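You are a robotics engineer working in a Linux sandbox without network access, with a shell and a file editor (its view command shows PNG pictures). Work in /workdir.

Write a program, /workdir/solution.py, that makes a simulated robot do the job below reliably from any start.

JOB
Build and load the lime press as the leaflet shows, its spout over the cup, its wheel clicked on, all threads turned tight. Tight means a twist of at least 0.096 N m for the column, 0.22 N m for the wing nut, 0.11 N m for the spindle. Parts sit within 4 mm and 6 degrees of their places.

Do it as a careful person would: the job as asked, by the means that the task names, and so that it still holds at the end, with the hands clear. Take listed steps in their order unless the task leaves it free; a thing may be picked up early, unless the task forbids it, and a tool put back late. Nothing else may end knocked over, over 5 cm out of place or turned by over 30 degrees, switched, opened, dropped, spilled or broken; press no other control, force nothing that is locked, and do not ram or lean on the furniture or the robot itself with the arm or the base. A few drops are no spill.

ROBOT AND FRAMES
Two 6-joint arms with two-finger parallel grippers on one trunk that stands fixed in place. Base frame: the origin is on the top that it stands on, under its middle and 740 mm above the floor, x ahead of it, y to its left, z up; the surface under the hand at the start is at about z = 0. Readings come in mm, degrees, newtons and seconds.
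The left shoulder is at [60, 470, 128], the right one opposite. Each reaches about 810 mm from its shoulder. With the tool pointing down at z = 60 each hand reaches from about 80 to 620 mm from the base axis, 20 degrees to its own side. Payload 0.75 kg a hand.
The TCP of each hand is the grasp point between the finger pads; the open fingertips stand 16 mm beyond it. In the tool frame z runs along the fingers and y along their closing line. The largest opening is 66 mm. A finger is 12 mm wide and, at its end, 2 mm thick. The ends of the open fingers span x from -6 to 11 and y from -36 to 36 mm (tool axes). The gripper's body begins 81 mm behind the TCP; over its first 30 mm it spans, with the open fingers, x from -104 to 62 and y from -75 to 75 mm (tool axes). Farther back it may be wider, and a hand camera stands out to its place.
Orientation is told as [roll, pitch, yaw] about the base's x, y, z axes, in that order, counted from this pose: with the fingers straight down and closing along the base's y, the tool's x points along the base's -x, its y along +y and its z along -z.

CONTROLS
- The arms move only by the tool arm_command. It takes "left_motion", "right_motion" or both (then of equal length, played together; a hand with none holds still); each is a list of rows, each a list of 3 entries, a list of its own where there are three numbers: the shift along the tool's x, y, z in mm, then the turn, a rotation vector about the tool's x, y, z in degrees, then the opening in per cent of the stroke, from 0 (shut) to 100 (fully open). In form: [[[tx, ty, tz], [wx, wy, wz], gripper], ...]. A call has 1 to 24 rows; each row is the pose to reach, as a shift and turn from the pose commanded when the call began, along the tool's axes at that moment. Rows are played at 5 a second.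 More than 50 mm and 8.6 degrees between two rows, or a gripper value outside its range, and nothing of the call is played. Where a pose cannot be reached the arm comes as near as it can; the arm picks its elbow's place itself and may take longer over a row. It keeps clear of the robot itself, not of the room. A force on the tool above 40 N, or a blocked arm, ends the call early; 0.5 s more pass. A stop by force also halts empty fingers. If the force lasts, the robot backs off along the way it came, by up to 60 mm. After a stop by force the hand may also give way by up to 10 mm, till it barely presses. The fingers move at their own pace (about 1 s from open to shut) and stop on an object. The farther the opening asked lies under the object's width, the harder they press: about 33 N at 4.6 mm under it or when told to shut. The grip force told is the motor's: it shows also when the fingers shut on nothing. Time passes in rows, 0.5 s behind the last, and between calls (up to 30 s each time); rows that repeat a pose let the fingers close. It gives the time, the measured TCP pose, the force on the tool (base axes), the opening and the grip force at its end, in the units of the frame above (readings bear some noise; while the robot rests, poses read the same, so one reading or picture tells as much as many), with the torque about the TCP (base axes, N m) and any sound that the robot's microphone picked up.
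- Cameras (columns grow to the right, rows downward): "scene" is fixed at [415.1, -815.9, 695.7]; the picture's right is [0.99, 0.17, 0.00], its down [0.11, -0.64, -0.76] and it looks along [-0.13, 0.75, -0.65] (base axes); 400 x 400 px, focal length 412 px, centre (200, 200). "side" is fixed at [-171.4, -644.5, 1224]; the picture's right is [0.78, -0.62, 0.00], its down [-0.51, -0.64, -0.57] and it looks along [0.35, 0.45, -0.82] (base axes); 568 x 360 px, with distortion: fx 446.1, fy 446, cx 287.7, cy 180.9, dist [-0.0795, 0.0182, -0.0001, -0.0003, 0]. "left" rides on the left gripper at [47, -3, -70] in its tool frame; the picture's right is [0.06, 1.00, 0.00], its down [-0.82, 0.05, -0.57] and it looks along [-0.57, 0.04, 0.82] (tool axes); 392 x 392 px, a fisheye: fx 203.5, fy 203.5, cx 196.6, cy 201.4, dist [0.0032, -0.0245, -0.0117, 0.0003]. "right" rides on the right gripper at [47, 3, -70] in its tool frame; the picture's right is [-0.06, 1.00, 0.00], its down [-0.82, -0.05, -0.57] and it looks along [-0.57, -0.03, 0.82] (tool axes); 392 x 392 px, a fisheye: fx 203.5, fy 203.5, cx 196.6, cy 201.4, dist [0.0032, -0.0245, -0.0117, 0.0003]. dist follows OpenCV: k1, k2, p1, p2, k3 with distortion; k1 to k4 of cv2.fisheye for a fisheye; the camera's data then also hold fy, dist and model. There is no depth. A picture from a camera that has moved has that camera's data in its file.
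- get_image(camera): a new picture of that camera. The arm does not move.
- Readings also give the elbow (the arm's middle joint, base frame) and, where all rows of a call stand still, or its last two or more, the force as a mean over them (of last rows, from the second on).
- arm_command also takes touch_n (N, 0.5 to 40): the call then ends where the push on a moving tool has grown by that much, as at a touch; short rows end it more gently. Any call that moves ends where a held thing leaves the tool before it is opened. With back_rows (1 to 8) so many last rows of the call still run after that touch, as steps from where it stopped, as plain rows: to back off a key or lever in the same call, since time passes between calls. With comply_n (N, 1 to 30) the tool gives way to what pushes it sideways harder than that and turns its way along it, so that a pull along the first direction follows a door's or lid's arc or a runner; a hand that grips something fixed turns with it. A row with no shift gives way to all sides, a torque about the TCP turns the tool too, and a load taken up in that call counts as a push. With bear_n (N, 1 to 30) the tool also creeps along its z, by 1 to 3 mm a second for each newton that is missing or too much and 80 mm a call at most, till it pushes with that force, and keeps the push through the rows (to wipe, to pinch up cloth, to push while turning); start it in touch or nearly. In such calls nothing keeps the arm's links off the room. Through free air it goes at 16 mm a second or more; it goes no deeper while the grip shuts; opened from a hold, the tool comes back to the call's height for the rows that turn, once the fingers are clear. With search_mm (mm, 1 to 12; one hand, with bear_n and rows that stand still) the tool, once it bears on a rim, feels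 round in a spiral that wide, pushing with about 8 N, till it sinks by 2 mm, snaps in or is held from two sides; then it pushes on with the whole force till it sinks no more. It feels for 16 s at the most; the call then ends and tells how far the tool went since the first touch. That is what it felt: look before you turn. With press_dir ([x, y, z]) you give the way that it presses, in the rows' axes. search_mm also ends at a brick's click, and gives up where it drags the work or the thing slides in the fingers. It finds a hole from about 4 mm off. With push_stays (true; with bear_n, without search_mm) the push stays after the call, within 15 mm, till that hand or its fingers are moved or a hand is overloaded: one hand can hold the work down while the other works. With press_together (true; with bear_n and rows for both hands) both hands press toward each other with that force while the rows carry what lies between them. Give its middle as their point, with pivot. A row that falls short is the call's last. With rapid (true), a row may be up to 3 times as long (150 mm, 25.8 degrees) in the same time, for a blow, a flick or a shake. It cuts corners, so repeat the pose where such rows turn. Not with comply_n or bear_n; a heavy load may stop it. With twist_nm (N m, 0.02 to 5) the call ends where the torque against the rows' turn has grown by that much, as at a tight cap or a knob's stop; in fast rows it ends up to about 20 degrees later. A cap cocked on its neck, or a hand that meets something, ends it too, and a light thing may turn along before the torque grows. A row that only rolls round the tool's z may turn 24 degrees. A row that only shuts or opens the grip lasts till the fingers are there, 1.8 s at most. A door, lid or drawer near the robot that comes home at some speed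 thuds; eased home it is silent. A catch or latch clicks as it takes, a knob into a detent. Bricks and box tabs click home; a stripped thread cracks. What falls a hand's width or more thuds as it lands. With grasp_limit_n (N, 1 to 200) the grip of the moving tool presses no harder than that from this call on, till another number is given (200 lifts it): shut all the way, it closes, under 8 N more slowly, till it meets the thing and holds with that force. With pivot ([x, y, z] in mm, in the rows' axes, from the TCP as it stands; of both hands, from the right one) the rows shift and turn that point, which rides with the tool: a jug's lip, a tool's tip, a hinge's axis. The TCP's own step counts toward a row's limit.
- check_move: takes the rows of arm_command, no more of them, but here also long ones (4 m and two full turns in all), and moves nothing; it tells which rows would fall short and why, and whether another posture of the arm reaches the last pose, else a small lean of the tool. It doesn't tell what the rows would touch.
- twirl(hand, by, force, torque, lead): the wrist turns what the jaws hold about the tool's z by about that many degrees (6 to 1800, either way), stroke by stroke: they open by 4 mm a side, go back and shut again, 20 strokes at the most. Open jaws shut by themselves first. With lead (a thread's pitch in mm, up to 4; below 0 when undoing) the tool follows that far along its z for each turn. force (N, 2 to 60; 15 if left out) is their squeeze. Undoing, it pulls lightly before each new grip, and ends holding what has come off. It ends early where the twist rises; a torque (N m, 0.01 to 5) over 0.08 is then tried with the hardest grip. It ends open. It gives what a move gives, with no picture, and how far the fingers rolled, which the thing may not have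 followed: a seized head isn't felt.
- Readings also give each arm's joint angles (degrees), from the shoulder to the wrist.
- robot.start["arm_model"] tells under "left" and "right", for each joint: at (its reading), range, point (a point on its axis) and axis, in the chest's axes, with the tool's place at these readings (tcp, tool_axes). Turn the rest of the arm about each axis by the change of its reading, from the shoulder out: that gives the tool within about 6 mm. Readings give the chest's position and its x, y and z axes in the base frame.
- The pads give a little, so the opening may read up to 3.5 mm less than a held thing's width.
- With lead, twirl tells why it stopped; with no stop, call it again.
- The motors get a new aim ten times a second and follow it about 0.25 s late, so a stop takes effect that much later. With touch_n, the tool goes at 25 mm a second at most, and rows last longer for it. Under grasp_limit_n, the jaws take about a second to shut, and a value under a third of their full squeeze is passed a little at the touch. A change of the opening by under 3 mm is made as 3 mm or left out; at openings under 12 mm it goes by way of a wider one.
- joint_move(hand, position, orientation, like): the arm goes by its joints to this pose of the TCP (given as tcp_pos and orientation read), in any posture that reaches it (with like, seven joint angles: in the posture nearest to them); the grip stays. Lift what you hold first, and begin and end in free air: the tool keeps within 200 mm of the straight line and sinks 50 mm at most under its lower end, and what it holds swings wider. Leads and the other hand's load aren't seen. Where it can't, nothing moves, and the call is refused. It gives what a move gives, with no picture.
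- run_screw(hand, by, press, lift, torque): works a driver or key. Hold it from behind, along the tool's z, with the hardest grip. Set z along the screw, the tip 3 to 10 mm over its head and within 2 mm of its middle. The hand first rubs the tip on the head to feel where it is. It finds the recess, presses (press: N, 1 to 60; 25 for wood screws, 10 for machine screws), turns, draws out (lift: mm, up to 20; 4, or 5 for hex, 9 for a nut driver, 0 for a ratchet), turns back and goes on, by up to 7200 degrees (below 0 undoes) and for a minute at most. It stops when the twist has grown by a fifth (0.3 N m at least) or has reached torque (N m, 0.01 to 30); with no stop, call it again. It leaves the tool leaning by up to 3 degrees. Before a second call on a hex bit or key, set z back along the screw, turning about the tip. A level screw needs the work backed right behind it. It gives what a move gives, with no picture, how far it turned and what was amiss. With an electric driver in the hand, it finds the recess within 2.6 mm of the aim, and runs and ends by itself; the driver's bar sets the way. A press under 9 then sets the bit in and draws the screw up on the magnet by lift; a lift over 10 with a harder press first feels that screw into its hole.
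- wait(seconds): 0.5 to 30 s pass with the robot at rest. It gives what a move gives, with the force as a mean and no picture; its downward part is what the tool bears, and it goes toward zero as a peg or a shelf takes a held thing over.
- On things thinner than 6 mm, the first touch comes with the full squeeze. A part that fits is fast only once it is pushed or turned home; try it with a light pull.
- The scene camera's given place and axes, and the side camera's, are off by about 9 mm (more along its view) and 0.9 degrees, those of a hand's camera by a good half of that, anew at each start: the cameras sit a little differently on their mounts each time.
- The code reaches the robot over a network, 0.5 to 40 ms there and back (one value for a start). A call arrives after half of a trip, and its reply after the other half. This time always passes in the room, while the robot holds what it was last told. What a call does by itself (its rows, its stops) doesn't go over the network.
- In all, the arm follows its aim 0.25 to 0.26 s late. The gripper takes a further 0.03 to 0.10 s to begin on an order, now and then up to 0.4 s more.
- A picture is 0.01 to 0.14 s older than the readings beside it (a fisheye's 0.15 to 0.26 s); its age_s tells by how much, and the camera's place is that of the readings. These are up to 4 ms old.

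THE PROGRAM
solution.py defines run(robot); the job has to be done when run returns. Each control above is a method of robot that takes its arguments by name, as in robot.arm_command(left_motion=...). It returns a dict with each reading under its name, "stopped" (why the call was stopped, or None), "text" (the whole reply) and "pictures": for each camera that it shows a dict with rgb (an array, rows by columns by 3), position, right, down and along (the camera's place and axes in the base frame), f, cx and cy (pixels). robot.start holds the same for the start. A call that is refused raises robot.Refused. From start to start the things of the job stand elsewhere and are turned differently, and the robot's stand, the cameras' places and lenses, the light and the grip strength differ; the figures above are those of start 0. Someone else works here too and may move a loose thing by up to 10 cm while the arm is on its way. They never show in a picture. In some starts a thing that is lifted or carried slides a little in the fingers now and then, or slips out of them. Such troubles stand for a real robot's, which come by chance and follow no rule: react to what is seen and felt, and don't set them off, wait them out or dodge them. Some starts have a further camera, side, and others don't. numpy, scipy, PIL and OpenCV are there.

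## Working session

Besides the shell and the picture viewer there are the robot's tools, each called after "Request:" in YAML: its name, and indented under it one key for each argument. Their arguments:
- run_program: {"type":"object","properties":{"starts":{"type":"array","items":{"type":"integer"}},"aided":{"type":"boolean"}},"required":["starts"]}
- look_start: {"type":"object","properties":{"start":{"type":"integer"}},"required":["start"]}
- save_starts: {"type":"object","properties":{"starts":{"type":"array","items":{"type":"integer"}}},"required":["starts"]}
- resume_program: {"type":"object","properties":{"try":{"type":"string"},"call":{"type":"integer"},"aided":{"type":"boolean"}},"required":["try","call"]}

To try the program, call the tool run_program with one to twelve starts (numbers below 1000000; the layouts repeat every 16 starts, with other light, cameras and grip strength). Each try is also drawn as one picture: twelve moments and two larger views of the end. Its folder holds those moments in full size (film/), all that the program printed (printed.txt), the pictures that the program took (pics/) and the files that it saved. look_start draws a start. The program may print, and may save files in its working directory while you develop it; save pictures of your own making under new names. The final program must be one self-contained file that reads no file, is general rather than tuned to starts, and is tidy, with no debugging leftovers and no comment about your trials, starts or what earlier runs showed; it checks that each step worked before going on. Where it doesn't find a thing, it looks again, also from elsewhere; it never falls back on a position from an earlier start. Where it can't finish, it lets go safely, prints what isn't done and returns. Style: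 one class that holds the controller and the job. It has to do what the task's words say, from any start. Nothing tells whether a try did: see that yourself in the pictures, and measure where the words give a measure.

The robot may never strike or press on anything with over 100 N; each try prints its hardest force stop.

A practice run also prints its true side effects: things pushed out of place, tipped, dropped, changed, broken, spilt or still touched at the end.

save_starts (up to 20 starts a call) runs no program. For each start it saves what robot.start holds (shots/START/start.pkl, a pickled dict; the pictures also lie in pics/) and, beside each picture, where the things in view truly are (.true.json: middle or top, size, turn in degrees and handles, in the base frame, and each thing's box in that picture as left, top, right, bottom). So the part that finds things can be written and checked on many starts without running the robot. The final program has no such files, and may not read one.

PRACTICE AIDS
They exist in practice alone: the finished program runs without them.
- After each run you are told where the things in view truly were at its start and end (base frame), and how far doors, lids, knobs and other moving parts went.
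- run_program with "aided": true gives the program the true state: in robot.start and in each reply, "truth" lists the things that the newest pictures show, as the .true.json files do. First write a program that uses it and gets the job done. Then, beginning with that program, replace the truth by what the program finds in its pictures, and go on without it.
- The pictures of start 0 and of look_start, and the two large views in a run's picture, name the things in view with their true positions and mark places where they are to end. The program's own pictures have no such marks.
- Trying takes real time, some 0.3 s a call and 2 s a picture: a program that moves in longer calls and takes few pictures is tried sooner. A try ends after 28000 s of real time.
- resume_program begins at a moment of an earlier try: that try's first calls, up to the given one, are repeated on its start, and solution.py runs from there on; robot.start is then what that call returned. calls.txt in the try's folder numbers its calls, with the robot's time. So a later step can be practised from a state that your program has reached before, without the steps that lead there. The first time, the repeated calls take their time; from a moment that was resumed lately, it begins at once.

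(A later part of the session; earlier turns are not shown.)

```bash
cd /workdir && cat src/n_sight.py src/o_stock.py src/s_job.py src/x_dbg.py src/z_run.py
```

```text
    # ------------------------------------------------------------ looking

    def look(self, arm):
        self.reply = self.robot.wait(seconds=0.5)
        rgb = self.robot.get_image(camera=arm.name)["pictures"][arm.name]["rgb"]
        view = Data(arm=arm, lens=arm.lens, rgb=rgb, image=colour_image(rgb), joints=self.read_joints(arm),
                    width=self.width(arm), local=arm.local)
        return self.aligned(view)

    def camera(self, view, errors, local):
        own = errors[view.arm.errors]
        return forward(view.arm.shoulder, view.joints + own[:6] + local) @ nudged(view.arm.mount, own[6:])

    def aligned(self, view):
        """Brings a view's camera pose and the mask of its own gripper up to date."""
        view.camera = self.camera(view, self.errors, view.local)
        view.mount = nudged(view.arm.mount, self.errors[view.arm.errors][6:])
        view.blocked = grown(gripper_mask(view.lens, view.mount, view.width, view.rgb.shape[:2]), 3)
        return view

    def learn_mount(self, arm, views):
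        """Finds how the camera sits on the gripper from the outlines of the fingers."""
        sights = [Data(lens=arm.lens, image=dark_image(view.rgb), blocked=0 * view.blocked,
                       edges=lambda eye, width=view.width: finger_edges(width)) for view in views]
        prior = np.diag(ARM_DOUBT[6:] ** -2)
        result = fit(sights, lambda x: [inverse(nudged(arm.mount, x))] * len(views), prior, (30, 20, 12, 6, 3, 2))
        if result.support > 0.4:
            own = slice(arm.errors.start + 6, arm.errors.stop)
            self.errors[own] = result.x
            self.doubt[own, own] = np.linalg.inv(result.information) + np.diag([0.2, 0.2, 0.5, 0.1, 0.1, 0.1]) ** 2

    def learn_from_base(self, view, reaches=(6, 4, 2.5), hiding=()):
        """Refines the errors of the arm and the place of the base from the base's edges in a view.

        Tells whether the base has been found, or None if too little of it shows.
        """
        blocked = self.aligned(view).blocked.copy()
        for frame, solids in hiding:
            paint(blocked, view.lens, inverse(view.camera) @ frame, solids)
        information = np.eye(33) / POSTURE_DOUBT ** 2
        information[:27, :27] = np.linalg.inv(self.doubt)

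        def frames_of(x):
            errors = self.errors + x[:27]
            return [inverse(self.camera(view, errors, x[27:])) @ self.base(errors)]

        sight = Data(lens=view.lens, image=red_image(view.rgb), blocked=grown(blocked, 3), edges=base_edges)
        result = fit([sight], frames_of, information, reaches)
        if result.count < 30 or result.support < 0.45:
            return False if result.count > 60 and result.support < 0.3 else None
        self.errors = self.errors + result.x[:27]
        self.doubt = np.linalg.inv(result.information)[:27, :27]
        view.local = result.x[27:]
        self.aligned(view)
        self.follow_base()
        return True

    def follow_base(self):
        for part in self.parts:
            if part.seat is not None:
                part.frame = self.press() @ part.seat

    def survey(self, arm, shift=0):
        """Views of the arm's half of the table."""
        views = []
        for azimuth, radius, lean in ((48, 440, 8), (46, 290, 0), (14, 290, 0), (20, 440, 5)):
            with contextlib.suppress(Trouble):
                self.travel(arm, self.facing(arm, azimuth + shift, radius, 245, lean))
                views.append(self.look(arm))
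        return views

    def look_round(self, shift):
        return [view for arm in self.arms.values() for view in self.survey(arm, shift)]

    def viewpoint(self, target, yaw, lean, distance):
        """The tool pose that shows a point at this distance from the camera, clear of the fingers."""
        axes = tool_axes(yaw, lean)
        return pose(target - axes @ ([47, 0, -70] + distance * unit([-0.3, 0, 1])), axes)

    def calibrate(self):
        """Looks the table over, finds the base and learns from it how far the arms' readings are off."""
        left, right = self.arms.values()
        views = []
        for arm in (left, right):
            own = self.survey(arm)
            self.learn_mount(arm, own)
            arm.white = white_of([self.aligned(view) for view in own])
            views += own
        patch = find_patch(views, "red", PLATE_TOP, 4)
        if patch is None:
            patch = find_patch(views + self.look_round(15), "red", PLATE_TOP, 8)
        if patch is None:
            raise Trouble("the base is not to be seen")
        self.place_base(pose(patch[:3, 3], turn(Z * wrap(heading(patch[:3, 1]), 180))))
        for arm in (right, left):
            for roll, lean, distance in ((0, 12, 300), (55, 10, 280), (0, 30, 300)):
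                views.append(self.view_base(arm, roll, lean, distance, 225))
            self.park(arm)
        for view in views[:8]:
            self.learn_from_base(view, (10, 6, 4, 2.5))
        return [self.aligned(view) for view in views]

    def find_base_again(self, arm):
        """Looks at the base from farther off and, where it has been moved, takes up its new place."""
        views, self.drift = [], np.eye(4)
        self.doubt[24:, 24:] += np.diag([10, 10, 4]) ** 2
        for roll in (0, 40, -40):
            views.append(self.view_base(arm, roll, 15, 330, 280))
            if sum(bool(view.fitted) for view in views) > 1:
                return
        before = self.base_guess, self.errors.copy(), self.doubt.copy()
        self.place_base(search_base(self.base(), views))
        if sum(bool(self.learn_from_base(view, (10, 6, 4, 2.5), self.in_view())) for view in views) < 2:
            self.base_guess, self.errors, self.doubt = before
            self.follow_base()

    def place_base(self, guess):
        """Starts from a rough guess of the base's place."""
        self.base_guess, self.errors[24:], self.doubt[24:], self.doubt[:, 24:] = guess, 0, 0, 0
        self.doubt[24:, 24:] = np.diag([15, 15, 4]) ** 2
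        self.follow_base()

    def view_base(self, arm, roll, lean, distance, lowest):
        middle = place(self.base(), [0, 0, PLATE_TOP])
        azimuth = heading(middle - arm.shoulder)
        goal = self.viewpoint(middle, azimuth - arm.side * roll, lean, distance)
        goal = moved(goal, Z * max(0.0, lowest - goal[2, 3]))
        while reach_to_spare(arm.shoulder, goal) < 5 and norm((goal[:3, 3] - arm.shoulder)[:2]) > 350:
            goal = moved(goal, turn(Z * azimuth) @ X * -10)
        self.travel(arm, goal)
        view = self.look(arm)
        view.fitted = self.learn_from_base(view, (22, 14, 8, 5, 3, 2.5), self.in_view() if self.started else ())
        return view

    # ------------------------------------------------------------ finding the parts

    def take_stock(self, views):
        """Notes where the boards and all parts lie."""
        for kind, form, full, closing in (("board", BOARD, BOARD, 4), ("tray", TRAY, FULL_TRAY, 11)):
            patch = find_patch(views, full.cue, 10, closing, self.is_free)
            if patch is not None:
                showing = best_views(full, patch, views, 4)
                fits = [fit_board(full, patch @ pose(rotation=turn(Z * yaw)), showing, 75, 6) for yaw in (0, 90, 180, 270)]
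                self.boards[kind] = Data(frame=max(fits, key=evidence).frame, shape=form)
        for kind in STOCK:
            part = Data(kind=kind, shape=SHAPES[kind], frame=None, site=None, seat=None, source=None, hints=None,
                        misses=[], failures=[], fallen=False, attempt=0)
            self.parts.append(part)
            part.frame = next(iter(self.spot(part, views)), None)

    def is_free(self, point, part=None):
        """Whether a loose part may lie here: not under the leaflet, within the press or within another part."""
        x, y, z = place(inverse(self.base()), point)
        x -= 0.55 * max(0.0, z - 20)
        others = self.placed([part]) + [(self.base(), BASE.solids[1:] if part and part.fallen else BASE.solids)]
        return (not (x > 186 and abs(y) < 212 + 35 * (x > 200)) and distance_to(others, point[None]) > 3
                and all(norm(point[:2] - arm.shoulder[:2]) > 105 for arm in self.arms.values())
                and point[0] > (-50 if self.started else 70) and abs(point[1]) < 590 and norm(point[:2]) > 70
                and not (part and sum(norm(point - miss) < 15 for miss in part.misses) > 1))

    def spot(self, part, views):
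        """The free places at which the views may show a part, the likeliest first."""
        if not views:
            return []
        form = part.shape
        known, outlined = self.placed([part]) + [(self.base(), BASE.solids[part.fallen and form.cue != "red":])], []
        if part.fallen and (form.faint or form.gleams):
            found = outlined_places(form, [masked(view, known) for view in views], self.obstacles([part]))
            outlined = [frame for _, frame in found if self.is_free(place(frame, form.middle), part)]
            if form.faint:
                return outlined
        known.append((self.base(), LEAFLET.solids))
        if form.cue == "steel" and "board" in self.boards:
            known.append((self.boards["board"].frame, BOARD.solids))
        views = [masked(view, known) for view in views]
        tilts = form.lies if part.kind == "spindle" else (0, *form.lies[:part.fallen or part.kind == "nut"])
        levels = (5, 20) if part.fallen else (20,) if part.kind == "washer" else (5,)
        frames = sightings(form, views, tilts, levels, lambda point: self.is_free(point, part), self.floors())
        if part.kind == "column" and "tray" in self.boards:
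            stands = [pose(point) for point in place(self.boards["tray"].frame, COLUMN_PLACES)]
            frames = [frame for frame in stands if self.is_free(place(frame, form.middle), part)] + frames
        return frames[:2] + outlined[:1] + frames[2:]

    # ------------------------------------------------------------ the job

    def steps(self):
        """Gives each part its site, and the leaflet's steps in their order, each as what is done and with which part."""
        parts = {kind: [part for part in self.parts if part.kind == kind] for kind in SHAPES}
        (cup,), (pan,), (disc,), (basket,), (plunger,), (bar,), (spindle,), (wheel,) = (parts[kind] for kind in (
            "cup", "pan", "disc", "basket", "plunger", "crossbar", "spindle", "wheel"))
        sides, threaded = (STUD_SPAN, -STUD_SPAN), (8, 6, 6, 12, 0)
        pedestal = site([PRESS_AT, 0, 52], 8, 1.6, yaw=180, play=1.5, slack=(3.5, 4, 4, 5, 20))
        steps = [
            (self.stack, cup, site([RING_AT, 0, PLATE_TOP], 7.3, play=2, slack=(3.8, 3.5, 3.5, 5, 0))),
            (self.stack, pan, pedestal),
            (self.aim, pan, pedestal),
            (self.stack, disc, site([PRESS_AT, 0, 63.2], 8, 1.3, on=pan, play=4)),
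            (self.stack, basket, site([PRESS_AT, 0, 63.2], 8, on=disc, play=6)),
            *((self.load, lime, site([PRESS_AT, 0, 125.2 - drop], drop, release=drop, on=basket, play=9, slack=(10, 14, 7, 25, 0)))
              for lime, drop in zip(parts["lime"], (54, 42))),
            (self.stack, plunger, site([PRESS_AT, 0, 96.2], 29, release=1, on=basket, play=8)),
            (self.aim, pan, pedestal),
            *((self.fasten, column, site([PRESS_AT, side, PLATE_TOP], 16, release=5, slack=threaded))
              for column, side in zip(parts["column"], sides)),
            (self.stack, bar, site([PRESS_AT, 0, 156.5], 28.5, 1.0, yaw=90, slack=(5, 4.5, 4.5, 4, 0))),
            *((self.stack, washer, site([PRESS_AT, side, 168.5], 16.5, 1.3, release=5.5, high=True, slack=(4.5, 7, 4.2, 25, 0)))
              for washer, side in zip(parts["washer"], sides)),
            *((self.fasten, nut, site([PRESS_AT, side, 171], 14, 1.5, release=7.5, high=True, slack=threaded))
              for nut, side in zip(parts["nut"], sides)),
            (self.fasten, spindle, site([PRESS_AT, 0, 152], 22.5, 2.0, release=20, sink=1.35, high=True, slack=threaded)),
            (self.click_on, wheel, site([PRESS_AT, 0, 218], 12, 1.3, release=2, push=18, high=True, slack=(5, 7, 7, 8, 0))),
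        ]
        for _, part, part.site in steps:
            part.attempt = 0
        return [(self.move_off, part) for part in parts["nut"] + [spindle]] + [step[:2] for step in steps]

    def move_off(self, part):
        """Lays a small part that lies close to the base farther off, while the press is not yet in the way."""
        def close():
            return distance_to([(self.base(), [PLATE])], place(part.frame, part.shape.middle)[None]) < 59

        if part.attempt < 3 and part.frame is not None and close():
            views = self.locate(part)
            if close() and not self.stand_up(part, views):
                self.lay_anew(part, views, 80)

    def carry_out(self, action, part):
        """Does one step; after trouble it clears the hand and tries again."""
        searches = 0
        for part.attempt in range(7):
            try:
                return action(part)
            except (Trouble, self.robot.Refused) as trouble:
                print(f"{trouble}.")
                with contextlib.suppress(Trouble, self.robot.Refused):
                    self.recover(put_back=part.attempt % 2 or action == self.move_off)
                searches += isinstance(trouble, Missing)
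                if searches > 1:
                    break
        raise Trouble(f"the {part.kind} cannot be fitted")

    def recover(self, put_back):
        """Raises the working hand; an empty one is opened, a load may be put back to be taken anew."""
        arm = self.busy
        if arm is None:
            return
        if not arm.load:
            self.grip(arm, min(OPEN, self.width(arm) + 10), grasp_limit_n=200)
        tool = self.tool(arm)
        ways = [moved(tool, Z * 25), tool @ pose(-Z * 25), moved(tool, Z * 15 + unit(arm.shoulder - tool[:3, 3]) * 15)]
        obstacles, carried = self.obstacles([arm.load]), self.carried_points(arm)
        best = max(ways, key=lambda way: self.room_at(arm, way, obstacles, carried))
        if reach_to_spare(arm.shoulder, best) > 0:
            self.slide(arm, best, 8)
        if not arm.load:
            self.grip(arm, OPEN)
        elif put_back:
            self.put_back(arm)

    def withdraw(self):
        """Puts down what is still held and takes the hands away from the press."""
        for _ in range(3):
            with contextlib.suppress(Trouble, self.robot.Refused):
                if self.busy and self.busy.load:
                    self.put_back(self.busy)
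                if self.busy:
                    self.park(self.busy)
                return
            with contextlib.suppress(Trouble, self.robot.Refused):
                self.recover(put_back=False)

    def prepare(self):
        """Finds the base and the parts, and calibrates both hands at the base."""
        self.take_stock(self.calibrate())
        for arm in self.arms.values():
            for roll, lean in ((0, 25), (50, 5), (-50, 5)):
                with contextlib.suppress(Trouble):
                    self.view_base(arm, roll, lean, 170, 120)
        self.started = True

    def build(self):
        steps = None
        try:
            self.prepare()
            steps = self.steps()
            while steps:
                self.carry_out(*steps[0])
                steps.pop(0)
            print("The press is built and loaded.")
        except (Trouble, self.robot.Refused) as trouble:
            print(f"Stopped: {trouble}. Not fitted:", ", ".join(part.kind for action, part in steps if action not in (self.move_off, self.aim)) if steps else "all parts")
        finally:
            self.withdraw()


import pickle,time,traceback,base64,zlib,sys
np.set_printoptions(precision=1,suppress=True,linewidth=200)
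T0=time.time(); LOG=[]; TRUTH={}; STATES={}; RESUME=[]
class Spy:
    def __init__(s,robot):
        s.r=robot; s.start=robot.start; s.n=0; s.note(robot.start); s.last=robot.start
    def note(s,r):
        if r.get('truth'):
            T=r['truth']; T=T['things'] if isinstance(T,dict) else T
            for n in {t['name'] for t in T}:
                new=[t for t in T if t['name']==n]
                if len(new)>=len(TRUTH.get(n,[])): TRUTH[n]=new
                else: TRUTH[n]=new+sorted(TRUTH[n],key=lambda o:-min(norm(np.subtract(o['centre'],t['centre'])) for t in new))[:len(TRUTH[n])-len(new)]
    def __getattr__(s,k):
        f=getattr(s.r,k)
        if k=='Refused': return f
        def g(**a):
            r=f(**a); s.n+=1; s.note(r); s.last=r
            if r.get('stopped') or 'out of reach' in r.get('text','') or any(w in r.get('text','').lower() for w in('sound','click','snap','thud','crack','heard')): print('  [%d %.0fs]'%(s.n,r.get('time',0)),' / '.join(l.replace('; the commanded pose is now the measured one','') for l in r['text'].split('\n') if l and not l.startswith(('left_','right_','chest','time')) and 'joints allow' not in l)[:200])
            return r
        return g
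_look=LimePress.look
def look(c,arm,tag=None):
    v=_look(c,arm); v.tag=tag or sys._getframe(1).f_code.co_name; v.n=c.robot.n; v.t=c.reply['time']; v.truth=c.robot.last.get('truth'); v.hold=None if arm.hold is None else arm.hold.copy(); v.load=arm.load and arm.load.kind
    v.tray=c.boards['tray'].frame.copy() if 'tray' in c.boards else None; v.errors=c.errors.copy(); v.parts=[(p.kind,None if p.frame is None else p.frame.copy()) for p in c.parts]; LOG.append(v)
    if len(LOG)>24: LOG[-24]=slim(LOG[-24])
    return v
LimePress.look=look
def slim(v):
    d=dict(vars(v)); d['arm']=Data(**{k:x for k,x in vars(v.arm).items() if k not in('load',)})
    for k in ('image','blocked','cues'): d.pop(k,0)
    return Data(**d)
def mark(c,name=''):
    d={k:x for k,x in vars(c).items() if k not in('robot','reply')}
    STATES[c.robot.n]=zlib.compress(pickle.dumps(d)); pickle.dump(STATES,open('states.pkl','wb')); print('== mark',c.robot.n,'t=%.0f wall=%.0f'%(c.reply['time'],time.time()-T0),name)
def save(c):
    pickle.dump(Data(views=[slim(v) for v in LOG],errors=c.errors,doubt=c.doubt,base_guess=c.base_guess,parts=[(p.kind,p.frame) for p in c.parts]),open('log.pkl','wb'))
    pickle.dump(STATES,open('states.pkl','wb'))
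def say(c): print(' / '.join(l for l in c.reply['text'].split('\n') if l and not l.startswith(('left_','right_','chest','time'))))
def tr(name): return [(t['centre'],t['yaw'],t['tilt']) for n in TRUTH if name in n for t in TRUTH[n]]
def rel(name):
    if 'red press base' not in TRUTH: return []
    b=TRUTH['red press base'][0]; R=turn(Z*(b['yaw']+90)).T
    return [((R@(np.array(t['centre'])-[*b['centre'][:2],0])).round(1).tolist(),t['yaw'],t['tilt']) for n in TRUTH if name in n for t in TRUTH[n]]
def P(c,kind,i=0): return [p for p in c.parts if p.kind==kind][i]
def near_truth(c,part):
    m=place(inverse(c.base())@part.frame,part.shape.middle)
    return min(rel(part.kind),key=lambda x:norm(x[0]-m),default='')
def run(robot):
    if RESUME and robot.start.get('time',1)>0:
        if 'right_tcp_pos' not in robot.start: robot.start=robot.wait(seconds=0.5)
        STATE=min(RESUME,key=lambda r:abs(r[0]-robot.start['time']))[1:]
        c=LimePress.__new__(LimePress); c.robot=Spy(robot); c.robot.n=STATE[0]; c.reply=robot.start; vars(c).update(pickle.loads(zlib.decompress(base64.b64decode(STATE[1]))))
        for p in c.parts: p.shape=SHAPES.get(p.kind,p.shape); [setattr(p,k,getattr(p,k,x)) for k,x in dict(fallen=False,failures=[],attempt=0,hints=None,site=None,source=None).items()]
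        c.drift=getattr(c,'drift',np.eye(4))
        for k,b in c.boards.items(): b.shape=TRAY if k=='tray' else BOARD
        if 'right_tcp_pos' not in c.reply: c.reply=robot.wait(seconds=0.5)
    else: c=LimePress(Spy(robot))
    try: experiment(c)
    except Exception: traceback.print_exc(file=sys.stdout)
    finally: save(c)


def run(robot):
    LimePress(robot).build()
```

```bash
cd /workdir && cat src/p_hand.py
```

```text
    # ------------------------------------------------------------ taking and carrying

    def room_at(self, arm, goal, obstacles, carried):
        """The room round the hand at a pose, or less than none where the arm cannot take that pose."""
        if reach_to_spare(arm.shoulder, goal) < 2:
            return -1.0
        return self.clearance(arm, joints_for(arm.shoulder, goal), obstacles, carried)

    def share_hidden(self, part, eye):
        marks = place(part.frame, surface_points(part.shape.solids)[::3])
        return 1 - clear_sight(marks, eye, self.obstacles([part])).mean()

    def vantages(self, arm, part, earlier, farther=0):
        """The best (cost, pose) for a close view of a part from a new direction; a third view is taken from above."""
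        target, above = place(part.frame, part.shape.middle), len(earlier) > 1
        azimuth, now = heading(target - arm.shoulder), self.joints(arm)
        obstacles, fingers = self.obstacles(), self.carried_points(arm)
        options = []
        for roll, lean, distance in itertools.product(range(-90, 91, 15), (-15, 0, 15, 30, 45), (0, 35, 80, 150)):
            goal = self.viewpoint(target, azimuth + roll, lean, 135 + part.shape.height / 2 + farther + distance)
            eye = place(goal, arm.mount[:3, 3])
            alike = sum(max(0.0, 50 - angle(eye - target, view.camera[:3, 3] - target)) for view in earlier)
            effort = 0.1 * np.abs(joints_for(arm.shoulder, goal) - now).max()
            slant = 3 * angle(eye - target, Z) if above else 0.3 * abs(lean - 15)
            options.append((0.3 * distance + slant + 0.05 * abs(roll) + alike + effort, eye, goal))
        ranked = []
        for cost, eye, goal in sorted(options, key=lambda option: option[0]):
            if len(ranked) > 2 and cost > ranked[2][0]:
                break
            if self.room_at(arm, goal, obstacles, fingers) > 18:
                share = self.share_hidden(part, eye)
                ranked.append((cost + 100 * share + 200 * ramp(share, 0.65, 0.95), goal))
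                ranked.sort(key=lambda option: option[0])
        return ranked[:3]

    def look_at(self, arm, part, earlier, farther=0):
        for _, goal in self.vantages(arm, part, earlier, farther):
            with contextlib.suppress(Trouble):
                self.travel(arm, goal)
                return self.look(arm)
        raise Trouble(f"the {arm.name} hand gets no view of the {part.kind}")

    def close_views(self, part, arm=None, farther=0):
        """Views of the place where a part is thought to be; none if the hand cannot get there."""
        arm, views = arm or self.nearest_arm(part.frame[:3, 3]), []
        with contextlib.suppress(Trouble):
            for _ in range(3 if part.kind == "pan" and not farther else 2):
                views.append(self.look_at(arm, part, views, farther))
        for board in self.boards.values():
            if views and norm((board.frame - views[0].camera)[:2, 3]) < 260:
                self.refit_board(board, views)
        return views

    def leads(self, part):
        """Places at which a part may be, from ever wider looks."""
        if part.frame is not None:
            last = place(part.frame, part.shape.middle)
            yield from [part.frame] if part.hints is None else part.hints
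            part.frame, part.fallen = pose([*last[:2], 5]), True
            yield from self.spot(part, self.close_views(part, farther=120))[:3]
        for shift in (0, 32, -30, 10):
            part.frame = None
            yield from self.spot(part, self.look_round(shift))[:4]
            part.fallen = True

    def locate(self, part, arm=None):
        """Measures a loose part in two close views; where it is not there, looks for it nearby, then all over."""
        part.misses = []
        for part.frame in self.leads(part):
            for _ in range(2):
                views = self.close_views(part, arm)
                if views and self.measure(part, views):
                    part.misses, part.hints = [], None
                    return views
                part.misses.append(place(part.frame, part.shape.middle))
                arm = None
                if not self.glimpse(part, views):
                    break
        part.frame = None
        raise Missing(f"the {part.kind} is not to be found")

    def glimpse(self, part, views):
        """Tells whether views that were meant for one place show the part at another, and notes that one."""
        for part.frame in self.spot(part, views)[:2]:
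            if self.measure(part, views):
                return True
        return False

    def nearest_arm(self, point):
        return min(self.arms.values(), key=lambda arm: norm(arm.shoulder - point))

    def measure(self, part, views):
        """Takes the pose of a part from close views, if they show it near where it is thought to be."""
        form, hiding, middle = part.shape, self.obstacles([part]), place(part.frame, part.shape.middle)
        floor, leaning = self.floor_under(middle), part.kind == "column" and part.frame[2, 2] < 0.98
        result = Data(support=-1.0) if leaning else rest_near(form, part.frame, views, self.floors(), hiding)
        if form.tips and (part.fallen or part.kind == "nut") and middle[2] < floor + 45:
            result = max(result, rest_anyhow(form, np.r_[middle[:2], floor], views, self.floors(), hiding), key=evidence)
        if leaning or (form.lies and not form.period and part.fallen and result.support < 0.45):
            result = max(result, rest_freely(form, middle, views, hiding), key=lambda each: each.support)
        if part.kind == "wheel":
            result.frame = socket_down(form, result.frame, views)
        colour = colour_match(form, result.frame, views)
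        DEBUG and print("  measure", part.kind, place(result.frame, part.shape.middle), result.frame[:3, 2].round(2).tolist(), "support %.2f colour %.2f" % (result.support, colour))
        twins = [other.frame for other in self.parts if other.kind == part.kind and other is not part and other.frame is not None]
        at_home = part.site is not None and norm((result.frame - self.goal(part))[:3, 3]) < 10 + part.site.release
        needed = dict(basket=0, nut=0.5).get(part.kind, 0.3) * (0.3 if at_home else 1)
        poor = result.count < 40 * (form.height > 30) or result.support < (0.35 if form.gleams else 0.4 if form.faint else 0.42) or colour < needed
        if poor or any(norm(place(twin - result.frame, form.middle)) < 9 for twin in twins):
            return False
        part.frame = result.frame
        return True

    def refit_board(self, board, views):
        """Takes the place of a board from close views that show enough of it; what lies on it goes along."""
        result = fit_board(board.shape, board.frame, views, 66, 21, self.placed() + [(self.base(), BASE.solids)])
        if result.count < 150 or result.support < 0.48:
            return
        shift, plate = result.frame @ inverse(board.frame), [(board.frame, board.shape.solids[:1])]
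        DEBUG and norm((result.frame - board.frame)[:2, 3]) > 12 and print("  board %.2f" % result.support, difference(result.frame, board.frame)[[0, 1, 5]])
        for part in self.parts:
            if part.frame is not None and norm((shift @ part.frame - part.frame)[:2, 3]) > 14:
                if distance_to(plate, np.array([[*place(part.frame, part.shape.middle)[:2], 5]])) < 0:
                    part.frame = shift @ part.frame
        board.frame = result.frame

    def strain(self, arm, tool, widths, uprights, slack=0.0):
        """What speaks against a pose of the hand: little room, little reach or a twisted wrist."""
        spare = reach_to_spare(arm.shoulder, tool)
        if spare + slack < 2:
            return np.inf
        q = joints_for(arm.shoulder, tool)
        fingers = distance_to(uprights, place(tool, np.vstack([finger_points(width) for width in widths])))
        hand = self.clearance(arm, q, uprights + self.floors(), np.zeros((0, 3))) if fingers + slack > 0.8 else -np.inf
        if hand + slack < 5:
            return np.inf
        return (3 * max(0.0, 6 - fingers) + max(0.0, 20 - hand) + 0.5 * max(0.0, 20 - spare) + 0.04 * abs(q[5])
                + 0.06 * abs(q[3]))

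    def floors(self):
        """The table, the boards and the base's plate."""
        return [(np.eye(4), [TABLE])] + [(frame, solids[:1]) for frame, solids in self.furniture()]

    def uprights(self, without):
        """All that stands on the floors, but for one part."""
        return [(frame, solids[1:]) for frame, solids in self.furniture()] + self.placed([without])

    def floor_under(self, point):
        """The height of the floor at a point."""
        return max(height for height in (0, 10, PLATE_TOP) if distance_to(self.floors(), np.array([[*point[:2], height - 1]])) < 0)

    def off_floor(self, tool, grip, floors):
        """The tool pose drawn back just so far that the fingertips clear the floor, or None if that is too far."""
        tips = np.vstack([finger_points(width) for width in (grip.opening, grip.width)])
        for back in np.arange(0, max(2.5, 0.7 * grip.depth), 0.8):
            drawn = tool @ pose(-Z * back)
            if distance_to(floors, place(drawn, tips)) > 0.6:
                return drawn, back
        return None, np.inf

    def plan(self, part, goal=None, arms=None):
        """The best hand and grip to take a part from where it lies to a goal, or else to its site; None if there is none."""
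        goals, lift = [goal], 24
        if goal is None:
            goals = [moved(self.goal(part), Z * part.site.release) @ spin for spin in self.turns_of(part)]
            lift = part.site.entry + 12 - part.site.release
        uprights, ends = self.uprights(part), {}

        def onward(arm, grip):
            key = (arm.name, (grip.lean, grip.width, grip.point[2]) if len(goals) > 2 else id(grip))
            if key not in ends:
                ends[key] = min(self.end_strain(arm, goal @ grip.tool, grip, lift, uprights) for goal in goals)
            return ends[key]

        return self.best_grip(part, onward, arms)

    def best_grip(self, part, onward, arms=None):
        """The best hand and grip to take a part up with, given what speaks against each of them afterwards."""
        uprights, plans = self.uprights(part), []
        lowest = place(part.frame, surface_points(part.shape.solids))[:, 2].min()
        sunk = np.clip(lowest - self.floor_under(place(part.frame, part.shape.middle)), -5, 0)
        floors = [(moved(frame, Z * sunk), solids) for frame, solids in self.floors()]
        ledges = [(frame, solids) for frame, solids in floors if solids[0].high[2] + sunk > lowest + 5]
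        for arm in arms or self.arms.values():
            for grip in GRIPS[part.kind]:
                tool = part.frame @ grip.tool
                slope = 0.58 if grip.side else 0.2 if abs(grip.lean) > 45 else 0.42
                if tool[2, 2] > -0.55 or abs(tool[2, 1]) > slope or reach_to_spare(arm.shoulder, tool) < 2:
                    continue
                tool, back = self.off_floor(tool, grip, floors)
                if tool is None or min(reach_to_spare(arm.shoulder, each) for each in self.way_out(tool, grip)) < 0:
                    continue
                cost = self.strain(arm, tool, (grip.opening, grip.width), uprights) + grip.cost + 4 * back * (not grip.low)
                if cost < np.inf:
                    cost += 250 * max(0.0, abs(tool[2, 1]) - 0.08) * (abs(grip.lean) > 45) + onward(arm, grip)
                    cost += 15 * sum(arm is other and norm(difference(tool, failed)[3:]) < 20 for other, failed in part.failures)
                    cost += 3 * max(0.0, 4 - distance_to(ledges, place(tool, finger_points(grip.opening))))
                    plans.append(Data(arm=arm, grip=grip, tool=tool, hold=inverse(tool) @ part.frame, cost=cost,
                                      touch=grip.low and back > 0))
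        for plan in sorted((plan for plan in plans if plan.cost < np.inf), key=lambda plan: plan.cost)[:30]:
            if all(self.allowed(plan.arm, tool) for tool in (plan.tool, *self.way_out(plan.tool, plan.grip))):
                return plan
        return None

    def way_out(self, tool, grip):
        """The poses in front of a grip and above it."""
        return tool @ pose(-Z * (22 + PAD[2] - place(inverse(grip.tool), grip.point)[2])), moved(tool, Z * 14)

    def end_strain(self, arm, tool, grip, lift, uprights, slack=0.0):
        """What speaks against setting a load down in this pose of the hand, coming from lift above it."""
        spare = min(reach_to_spare(arm.shoulder, each) for each in (moved(tool, Z * lift), tool @ pose(-Z * 20)))
        if spare + slack < 1 or abs(tool[2, 1]) > 0.45 or tool[2, 2] > 0.05 + 0.03 * slack:
            return np.inf
        return self.strain(arm, moved(tool, Z * 2), [grip.width + 4], uprights, slack) + 5 * max(0.0, 1 - spare) + 0.4 * max(0.0, 20 - spare)

    def settle(self, arm, goal, tolerance=0.8, pace=4.0):
        """Brings the tool to a pose and corrects what the joints' friction leaves over."""
        for _ in range(4):
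            self.slide(arm, goal, pace)
            error = difference(self.tool(arm), goal)
            if (norm(error[:2]) < tolerance and abs(error[2]) < 1.8 * tolerance) or self.pressed(arm):
                break

    def pick(self, part):
        """Takes up a part in such a way that it can be set in its place; lays it anew first if that helps."""
        relaid = False
        for _ in range(5):
            views = self.locate(part)
            if self.stand_up(part, views):
                continue
            plan = self.plan(part)
            cost = plan.cost if plan else np.inf
            if cost > 45 and not (relaid and plan) and self.lay_anew(part, views, cost - 12):
                relaid = True
            elif plan:
                return self.lift(self.grasp(part, plan, views))
            elif not self.nudge(part, views[0].arm):
                break
        raise Trouble(f"no hand can take the {part.kind} to its place")

    def grasp(self, part, plan, views):
        """Closes in on a part, takes a last look and grips it; gives the arm."""
        arm, grip, planned = plan.arm, plan.grip, part.frame
        DEBUG and print("  plan", part.kind, plan.arm.name, "lean", plan.grip.lean, "w", plan.grip.width, "cost %.0f" % plan.cost)
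        if arm is not views[0].arm:
            views = self.locate(part, arm)
            shift = place(part.frame - planned, part.shape.middle)
            if norm(shift) > 15 or angle(part.frame[:3, 2], planned[:3, 2]) > 8:
                raise Trouble(f"the {part.kind} has been moved")
            if not part.shape.period or norm(difference(part.frame, planned)[3:]) > 10:
                part.frame = moved(planned, shift)
        self.travel(arm, self.way_out(part.frame @ inverse(plan.hold), grip)[0])
        views, hiding = views + [self.look(arm)], self.obstacles([part])
        result = fit_part(part.shape, part.frame, views, (2, 2, 2, 1, 1, 2), (4, 2.5, 2), hiding=hiding)
        last = fit_part(part.shape, result.frame, views[-1:], (1, 1, 1, 0.5, 0.5, 1), (2.5, 2), hiding=hiding)
        DEBUG and print("  last look %.2f %.2f" % (result.support, last.support), difference(result.frame, part.frame), difference(last.frame, result.frame))
        if last.support < (0.15 if part.shape.gleams else 0.25):
            part.failures.append((arm, plan.tool))
            raise Trouble(f"the {part.kind} is not where it was seen")
        part.frame = last.frame
        goal = part.frame @ inverse(plan.hold)
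        arm.opening = grip.opening
        for short in (norm(self.tool(arm)[:3, 3] - goal[:3, 3]) - 16, 5):
            self.slide(arm, goal @ pose(-Z * short), 8, touch_n=18)
            if self.pressed(arm) and norm(self.tool(arm)[:3, 3] - goal[:3, 3]) > 9:
                part.failures += [(arm, plan.tool)] * 2
                raise Trouble(f"something is in the way to the {part.kind}")
        self.settle(arm, goal, 1.0)
        if plan.touch:
            self.slide(arm, moved(goal, -Z * 3), 3)
        before = self.tool(arm)
        if (before - goal)[2, 3] < 4:
            self.grip(arm, 0, grasp_limit_n=grip.squeeze)
        DEBUG and print("  grasp", difference(before, goal), "w", self.width(arm), "f", self.reply[arm.name + "_grip_force"], self.reply[arm.name + "_ft_force"])
        if not -4 < self.width(arm) - grip.width < 3:
            self.let_go(arm, grip.opening)
            part.failures.append((arm, plan.tool))
            raise Trouble(f"the {part.kind} is not in the fingers")
        found = inverse(before) @ part.frame
        arm.load, arm.grip, part.seat, part.source = part, grip, None, part.frame
        arm.hold = swung(plan.hold, place(plan.hold, grip.point), Y * difference(found, plan.hold)[4])
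        arm.hold = moved(arm.hold, place(found - arm.hold, grip.point) * [1, 0, 1])
        return arm

    def lift(self, arm):
        """Raises the load clear of what lies round it."""
        tool, points, obstacles = self.tool(arm), self.carried_points(arm), self.obstacles([arm.load])
        rise = next((rise for rise in range(14, 80, 6) if distance_to(obstacles, place(tool, points) + Z * rise) > 4), 14)
        self.slide(arm, moved(tool, Z * rise), 10)
        return arm

    def let_go(self, arm, opening, back=25):
        """Opens the fingers and draws them back."""
        if arm.load:
            arm.load.frame = self.tool(arm) @ arm.hold
        arm.load = arm.hold = None
        self.grip(arm, opening, grasp_limit_n=200)
        self.slide(arm, self.tool(arm) @ pose(-Z * back), 12)

    def put_down(self, arm, frame, on_edge=False):
        """Sets the load down where it can rest, or on an edge from which it tips over."""
        self.travel(arm, self.hold_at(arm, frame, 24), pace=36)
        self.slide(arm, self.hold_at(arm, frame, 6), 6)
        self.settle(arm, self.hold_at(arm, frame, 0.5), 1.2)
        if on_edge:
            self.slide(arm, self.hold_at(arm, frame, -4), 2, contact=True)
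        DEBUG and print("  put", difference(self.tool(arm) @ arm.hold, frame), self.reply[arm.name + "_ft_force"], self.width(arm))
        self.let_go(arm, min(arm.grip.opening, arm.grip.width + (8 if arm.grip.side else 10)))
        if abs(self.tool(arm)[2, 1]) > 0.3:
            self.slide(arm, moved(self.tool(arm), Z * 30), 12)
        self.grip(arm, OPEN)

    def open_places(self, part, arm):
        """Points on the table or a board with room all round, those handiest for the arm first."""
        obstacles, places = self.uprights(part) + [(self.base(), BASE.solids)], []
        reach = max(norm(corner - part.shape.middle) for body in part.shape.solids for corner in body.corners)
        for azimuth, radius in itertools.product(range(-15, 70, 5), range(250, 440, 20)):
            point = self.facing(arm, azimuth, radius, 10)[:3, 3]
            levels = {self.floor_under(each) for each in circle(min(reach, 50) + 12, 0, point[:2], 12)}
            room = distance_to(obstacles, circle(reach, 15, point[:2], 16))
            if len(levels) == 1 and room > 10 and abs(point[1]) < 500 and self.is_free(point + Z * 8, part):
                places.append((room - 0.1 * abs(radius - 340), np.r_[point[:2], levels.pop()]))
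        return [point for _, point in sorted(places, key=lambda entry: -entry[0])]

    def lay_anew(self, part, views, limit):
        """Moves a part to a place from which it is easier to take on, if both moves cost no more than the limit."""
        source, arm, options = part.frame, views[0].arm, []
        if part.shape.tips and source[2, 2] < 0.6:
            return False
        for point, swing in itertools.product(self.open_places(part, arm)[:12:4], (0, 45, -45, 90, -90, 180)):
            part.frame = laid(part.shape, source, point, heading(point - arm.shoulder) + swing)
            onward = self.plan(part)
            options.append((onward.cost if onward else np.inf, part.frame))
        part.frame, plans = source, []
        for cost, goal in sorted(options, key=lambda option: option[0])[:10]:
            plan = cost <= limit and self.plan(part, goal)
            if plan and plan.cost <= limit:
                plans.append((min(cost, 150) + plan.cost, plan, goal))
        if plans:
            _, plan, goal = min(plans, key=lambda entry: entry[0])
            self.put_down(self.lift(self.grasp(part, plan, views)), goal)
        return bool(plans)

    def nudge(self, part, arm):
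        """Pushes a part that no grip can get at across its floor with the shut fingers, to where it has more room."""
        body, middle = [(part.frame, part.shape.solids)], place(part.frame, part.shape.middle)
        floor, points, fingers = self.floor_under(middle), place(part.frame, surface_points(part.shape.solids)), finger_points(0)
        obstacles = self.uprights(part) + [(frame, solids) for frame, solids in self.floors() if solids[0].high[2] > floor + 5]
        now, options = distance_to(obstacles, points), []
        for yaw in range(0, 360, 15):
            way = turn(Z * yaw) @ X
            rooms = [distance_to(obstacles, points + way * gone) for gone in (6, 16, 30)]
            if min(rooms) < min(now - 2.5, 1.0):
                continue
            source, part.frame = part.frame, moved(part.frame, way * 30)
            then, part.frame = self.best_grip(part, lambda *_: 0), source
            for spin, lean in itertools.product((0, 90, 180, 270), (0, 20, -20)):
                axes = tool_axes(yaw + spin, lean)
                start = pose([*middle[:2], floor + 4] - axes @ PAD, axes)
                while distance_to(body, place(start, fingers)) < 4:
                    start = moved(start, -2 * way)
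                cost = sum(self.strain(arm, moved(start, shift), [0], obstacles) for shift in (Z * 35, 0, way * 18, way * 36))
                cost += 40 * (self.floor_under(middle + way * 40) != floor) - 3 * min(rooms[-1], 20) + (then.cost if then else 150)
                cost += 30 * sum(norm(difference(start, failed)) < 20 for _, failed in part.failures)
                options.append((cost, start, way))
        for cost, start, way in sorted(options, key=lambda option: option[0])[:5]:
            if cost < np.inf and self.allowed(arm, start):
                DEBUG and print("  nudge", way, start[:3, 3], "cost %.0f" % cost)
                part.failures.append((arm, start))
                self.grip(arm, 0, grasp_limit_n=200)
                self.travel(arm, moved(start, Z * 35))
                self.slide(arm, moved(start, Z * 4), 6, touch_n=14)
                self.settle(arm, start, 1.5)
                self.slide(arm, moved(start, way * 36), 4, touch_n=14)
                self.slide(arm, moved(self.tool(arm), Z * 35 - way * 6), 10)
                self.grip(arm, OPEN)
                part.frame, part.fallen = moved(part.frame, way * 27), True
                return True
        return False

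    def release_pose(self, arm, part, tool, width, places, swings, tilts):
        """The best (cost, pose of the hand) to set a part on one of these places, at one of these (tilt, cost).

        tool is the hand in the part's axes; with no swing it points away from the shoulder.
        """
        form, uprights, options = part.shape, self.uprights(part), []
        for point, swing, (tilt, cost) in itertools.product(places, swings, tilts):
            axes = turn(Z * (heading(point - arm.shoulder) + swing)) @ turn(Y * tilt) @ turn(-Z * heading(tool[:3, 2]))
            goal = on_floor(form, axes, point) @ tool
            if min(reach_to_spare(arm.shoulder, each) for each in (moved(goal, Z * 24), goal @ pose(-Z * 25))) > 2:
                options.append((self.strain(arm, goal, [width + 8], uprights) + cost, goal))
        best = sorted((option for option in options if option[0] < np.inf), key=lambda option: option[0])[:8]
        return next((option for option in best if self.allowed(arm, option[1])), (np.inf, None))

    def tip(self, arm, frame, rest):
        """Sets the load down in a pose from which it falls to a resting tilt."""
        part, middle = arm.load, place(frame, arm.load.shape.middle)
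        over = angle(frame[:3, 2], Z) - rest
        self.put_down(arm, frame, on_edge=abs(over) > 1)
        axes = turn(unit(np.cross(frame[:3, 2], Z)) * over) @ frame[:3, :3]
        part.frame, part.fallen = on_floor(part.shape, axes, np.r_[middle[:2], self.floor_under(middle)]), True

    def stand_up(self, part, views):
        """Takes a toppled part and sets it on its edge, so that it tips upright or, from its head, onto its side."""
        def release(arm, grip):
            key = rest, arm.name, *np.round(grip.tool[2], 2)
            if key not in ends:
                tilts = [(rest + share * margin, 40 * share ** 4) for share in (1, 0.92, 0.84, 0.76, 0.6, 0.3)]
                swings = (0, 35, -35) if angle(grip.tool[:3, 2], -Z) > rest + 42 else ()
                ends[key] = self.release_pose(arm, part, grip.tool, grip.width, places[arm.name], swings, tilts)
            return ends[key]

        if not part.shape.tips or part.frame[2, 2] > 0.6:
            return False
        places, ends = {arm.name: self.open_places(part, arm)[:50] for arm in self.arms.values()}, {}
        for rest, margin in zip((0, 90), part.shape.tips[:1 + (part.frame[2, 2] < -0.4)]):
            plan = self.best_grip(part, lambda arm, grip: release(arm, grip)[0])
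            if plan:
                goal = release(plan.arm, plan.grip)[1] @ inverse(plan.grip.tool)
                DEBUG and print("  stand up at", goal[:3, 3], "tilt %.0f" % angle(goal[:3, 2], Z), "tool", release(plan.arm, plan.grip)[1][2, :3] * 10)
                self.tip(self.lift(self.grasp(part, plan, views)), goal, rest)
                return True
        return False

    def put_back(self, arm):
        """Sets the load on an open place, as upright as the hand can hold it there; a lifted basket goes back to its seat."""
        part, tool = arm.load, None
        part.failures.append((arm, part.source @ inverse(arm.hold)))
        if part.kind != "basket" or norm((part.source - self.goal(part))[:2, 3]) > 12:
            tilts = [(tilt, 30 * (tilt > 0) + (90 - tilt if part.shape.gleams and tilt else tilt)) for tilt in range(0, 91, 15)]
            tool = self.release_pose(arm, part, inverse(arm.hold), arm.grip.width, self.open_places(part, arm)[:40:4],
                                     range(0, 360, 45), tilts)[1]
        if tool is None:
            return self.put_down(arm, part.source)
        frame = tool @ arm.hold
        DEBUG and print("  put back at", frame[:3, 3], "tilt %.0f" % angle(frame[:3, 2], Z))
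        self.tip(arm, frame, part.shape.lies[0] if part.shape.lies and angle(frame[:3, 2], Z) > max(part.shape.tips[:1] or [5]) else 0)

    def check_hold(self, arm, view):
        """Sees how the load lies in the fingers."""
        part, tool = arm.load, self.tool(arm)
        axes = np.kron(np.eye(2), tool[:3, :3])
        lever = np.eye(6)
        lever[:3, 3:] = np.cross(np.eye(3), arm.hold[:3, :3] @ (part.shape.middle - arm.grip.point)).T * np.pi / 180
        doubt = axes @ lever @ np.diag([1.5, 0.5, 2] + ([2, 4, 2] if part.kind == "nut" else [0.7, 2, 0.7])) ** 2 @ lever.T @ axes.T
        doubt[5, 5] += 2.5 ** 2 * (part.shape.period == 360)
        result = fit_part(part.shape, tool @ arm.hold, [view], doubt, (8, 5, 3, 2))
        if result.support < 0.45:
            slide, swivel = SWIVELS.get(part.kind, (9, 15))
            slips = itertools.product(range(-slide, slide + 1, 3), range(-slide, slide + 4, 3), range(-swivel, swivel + 1, 5))
            guesses = [tool @ moved(swung(arm.hold, place(arm.hold, arm.grip.point), Y * pitch), [x, 0, z]) for x, z, pitch in slips]
            fits = [fit_part(part.shape, guess, [view], doubt, (5, 3, 2)) for guess in best_shifts(part.shape, guesses, [view], (0, 0, 0))]
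            result = max([result] + fits, key=lambda each: each.support + 0.06 * (each is result))
        DEBUG and print("  hold %.2f" % result.support, result.count, difference(inverse(tool) @ result.frame, arm.hold))
        if result.support > 0.4:
            arm.hold = inverse(tool) @ result.frame
```

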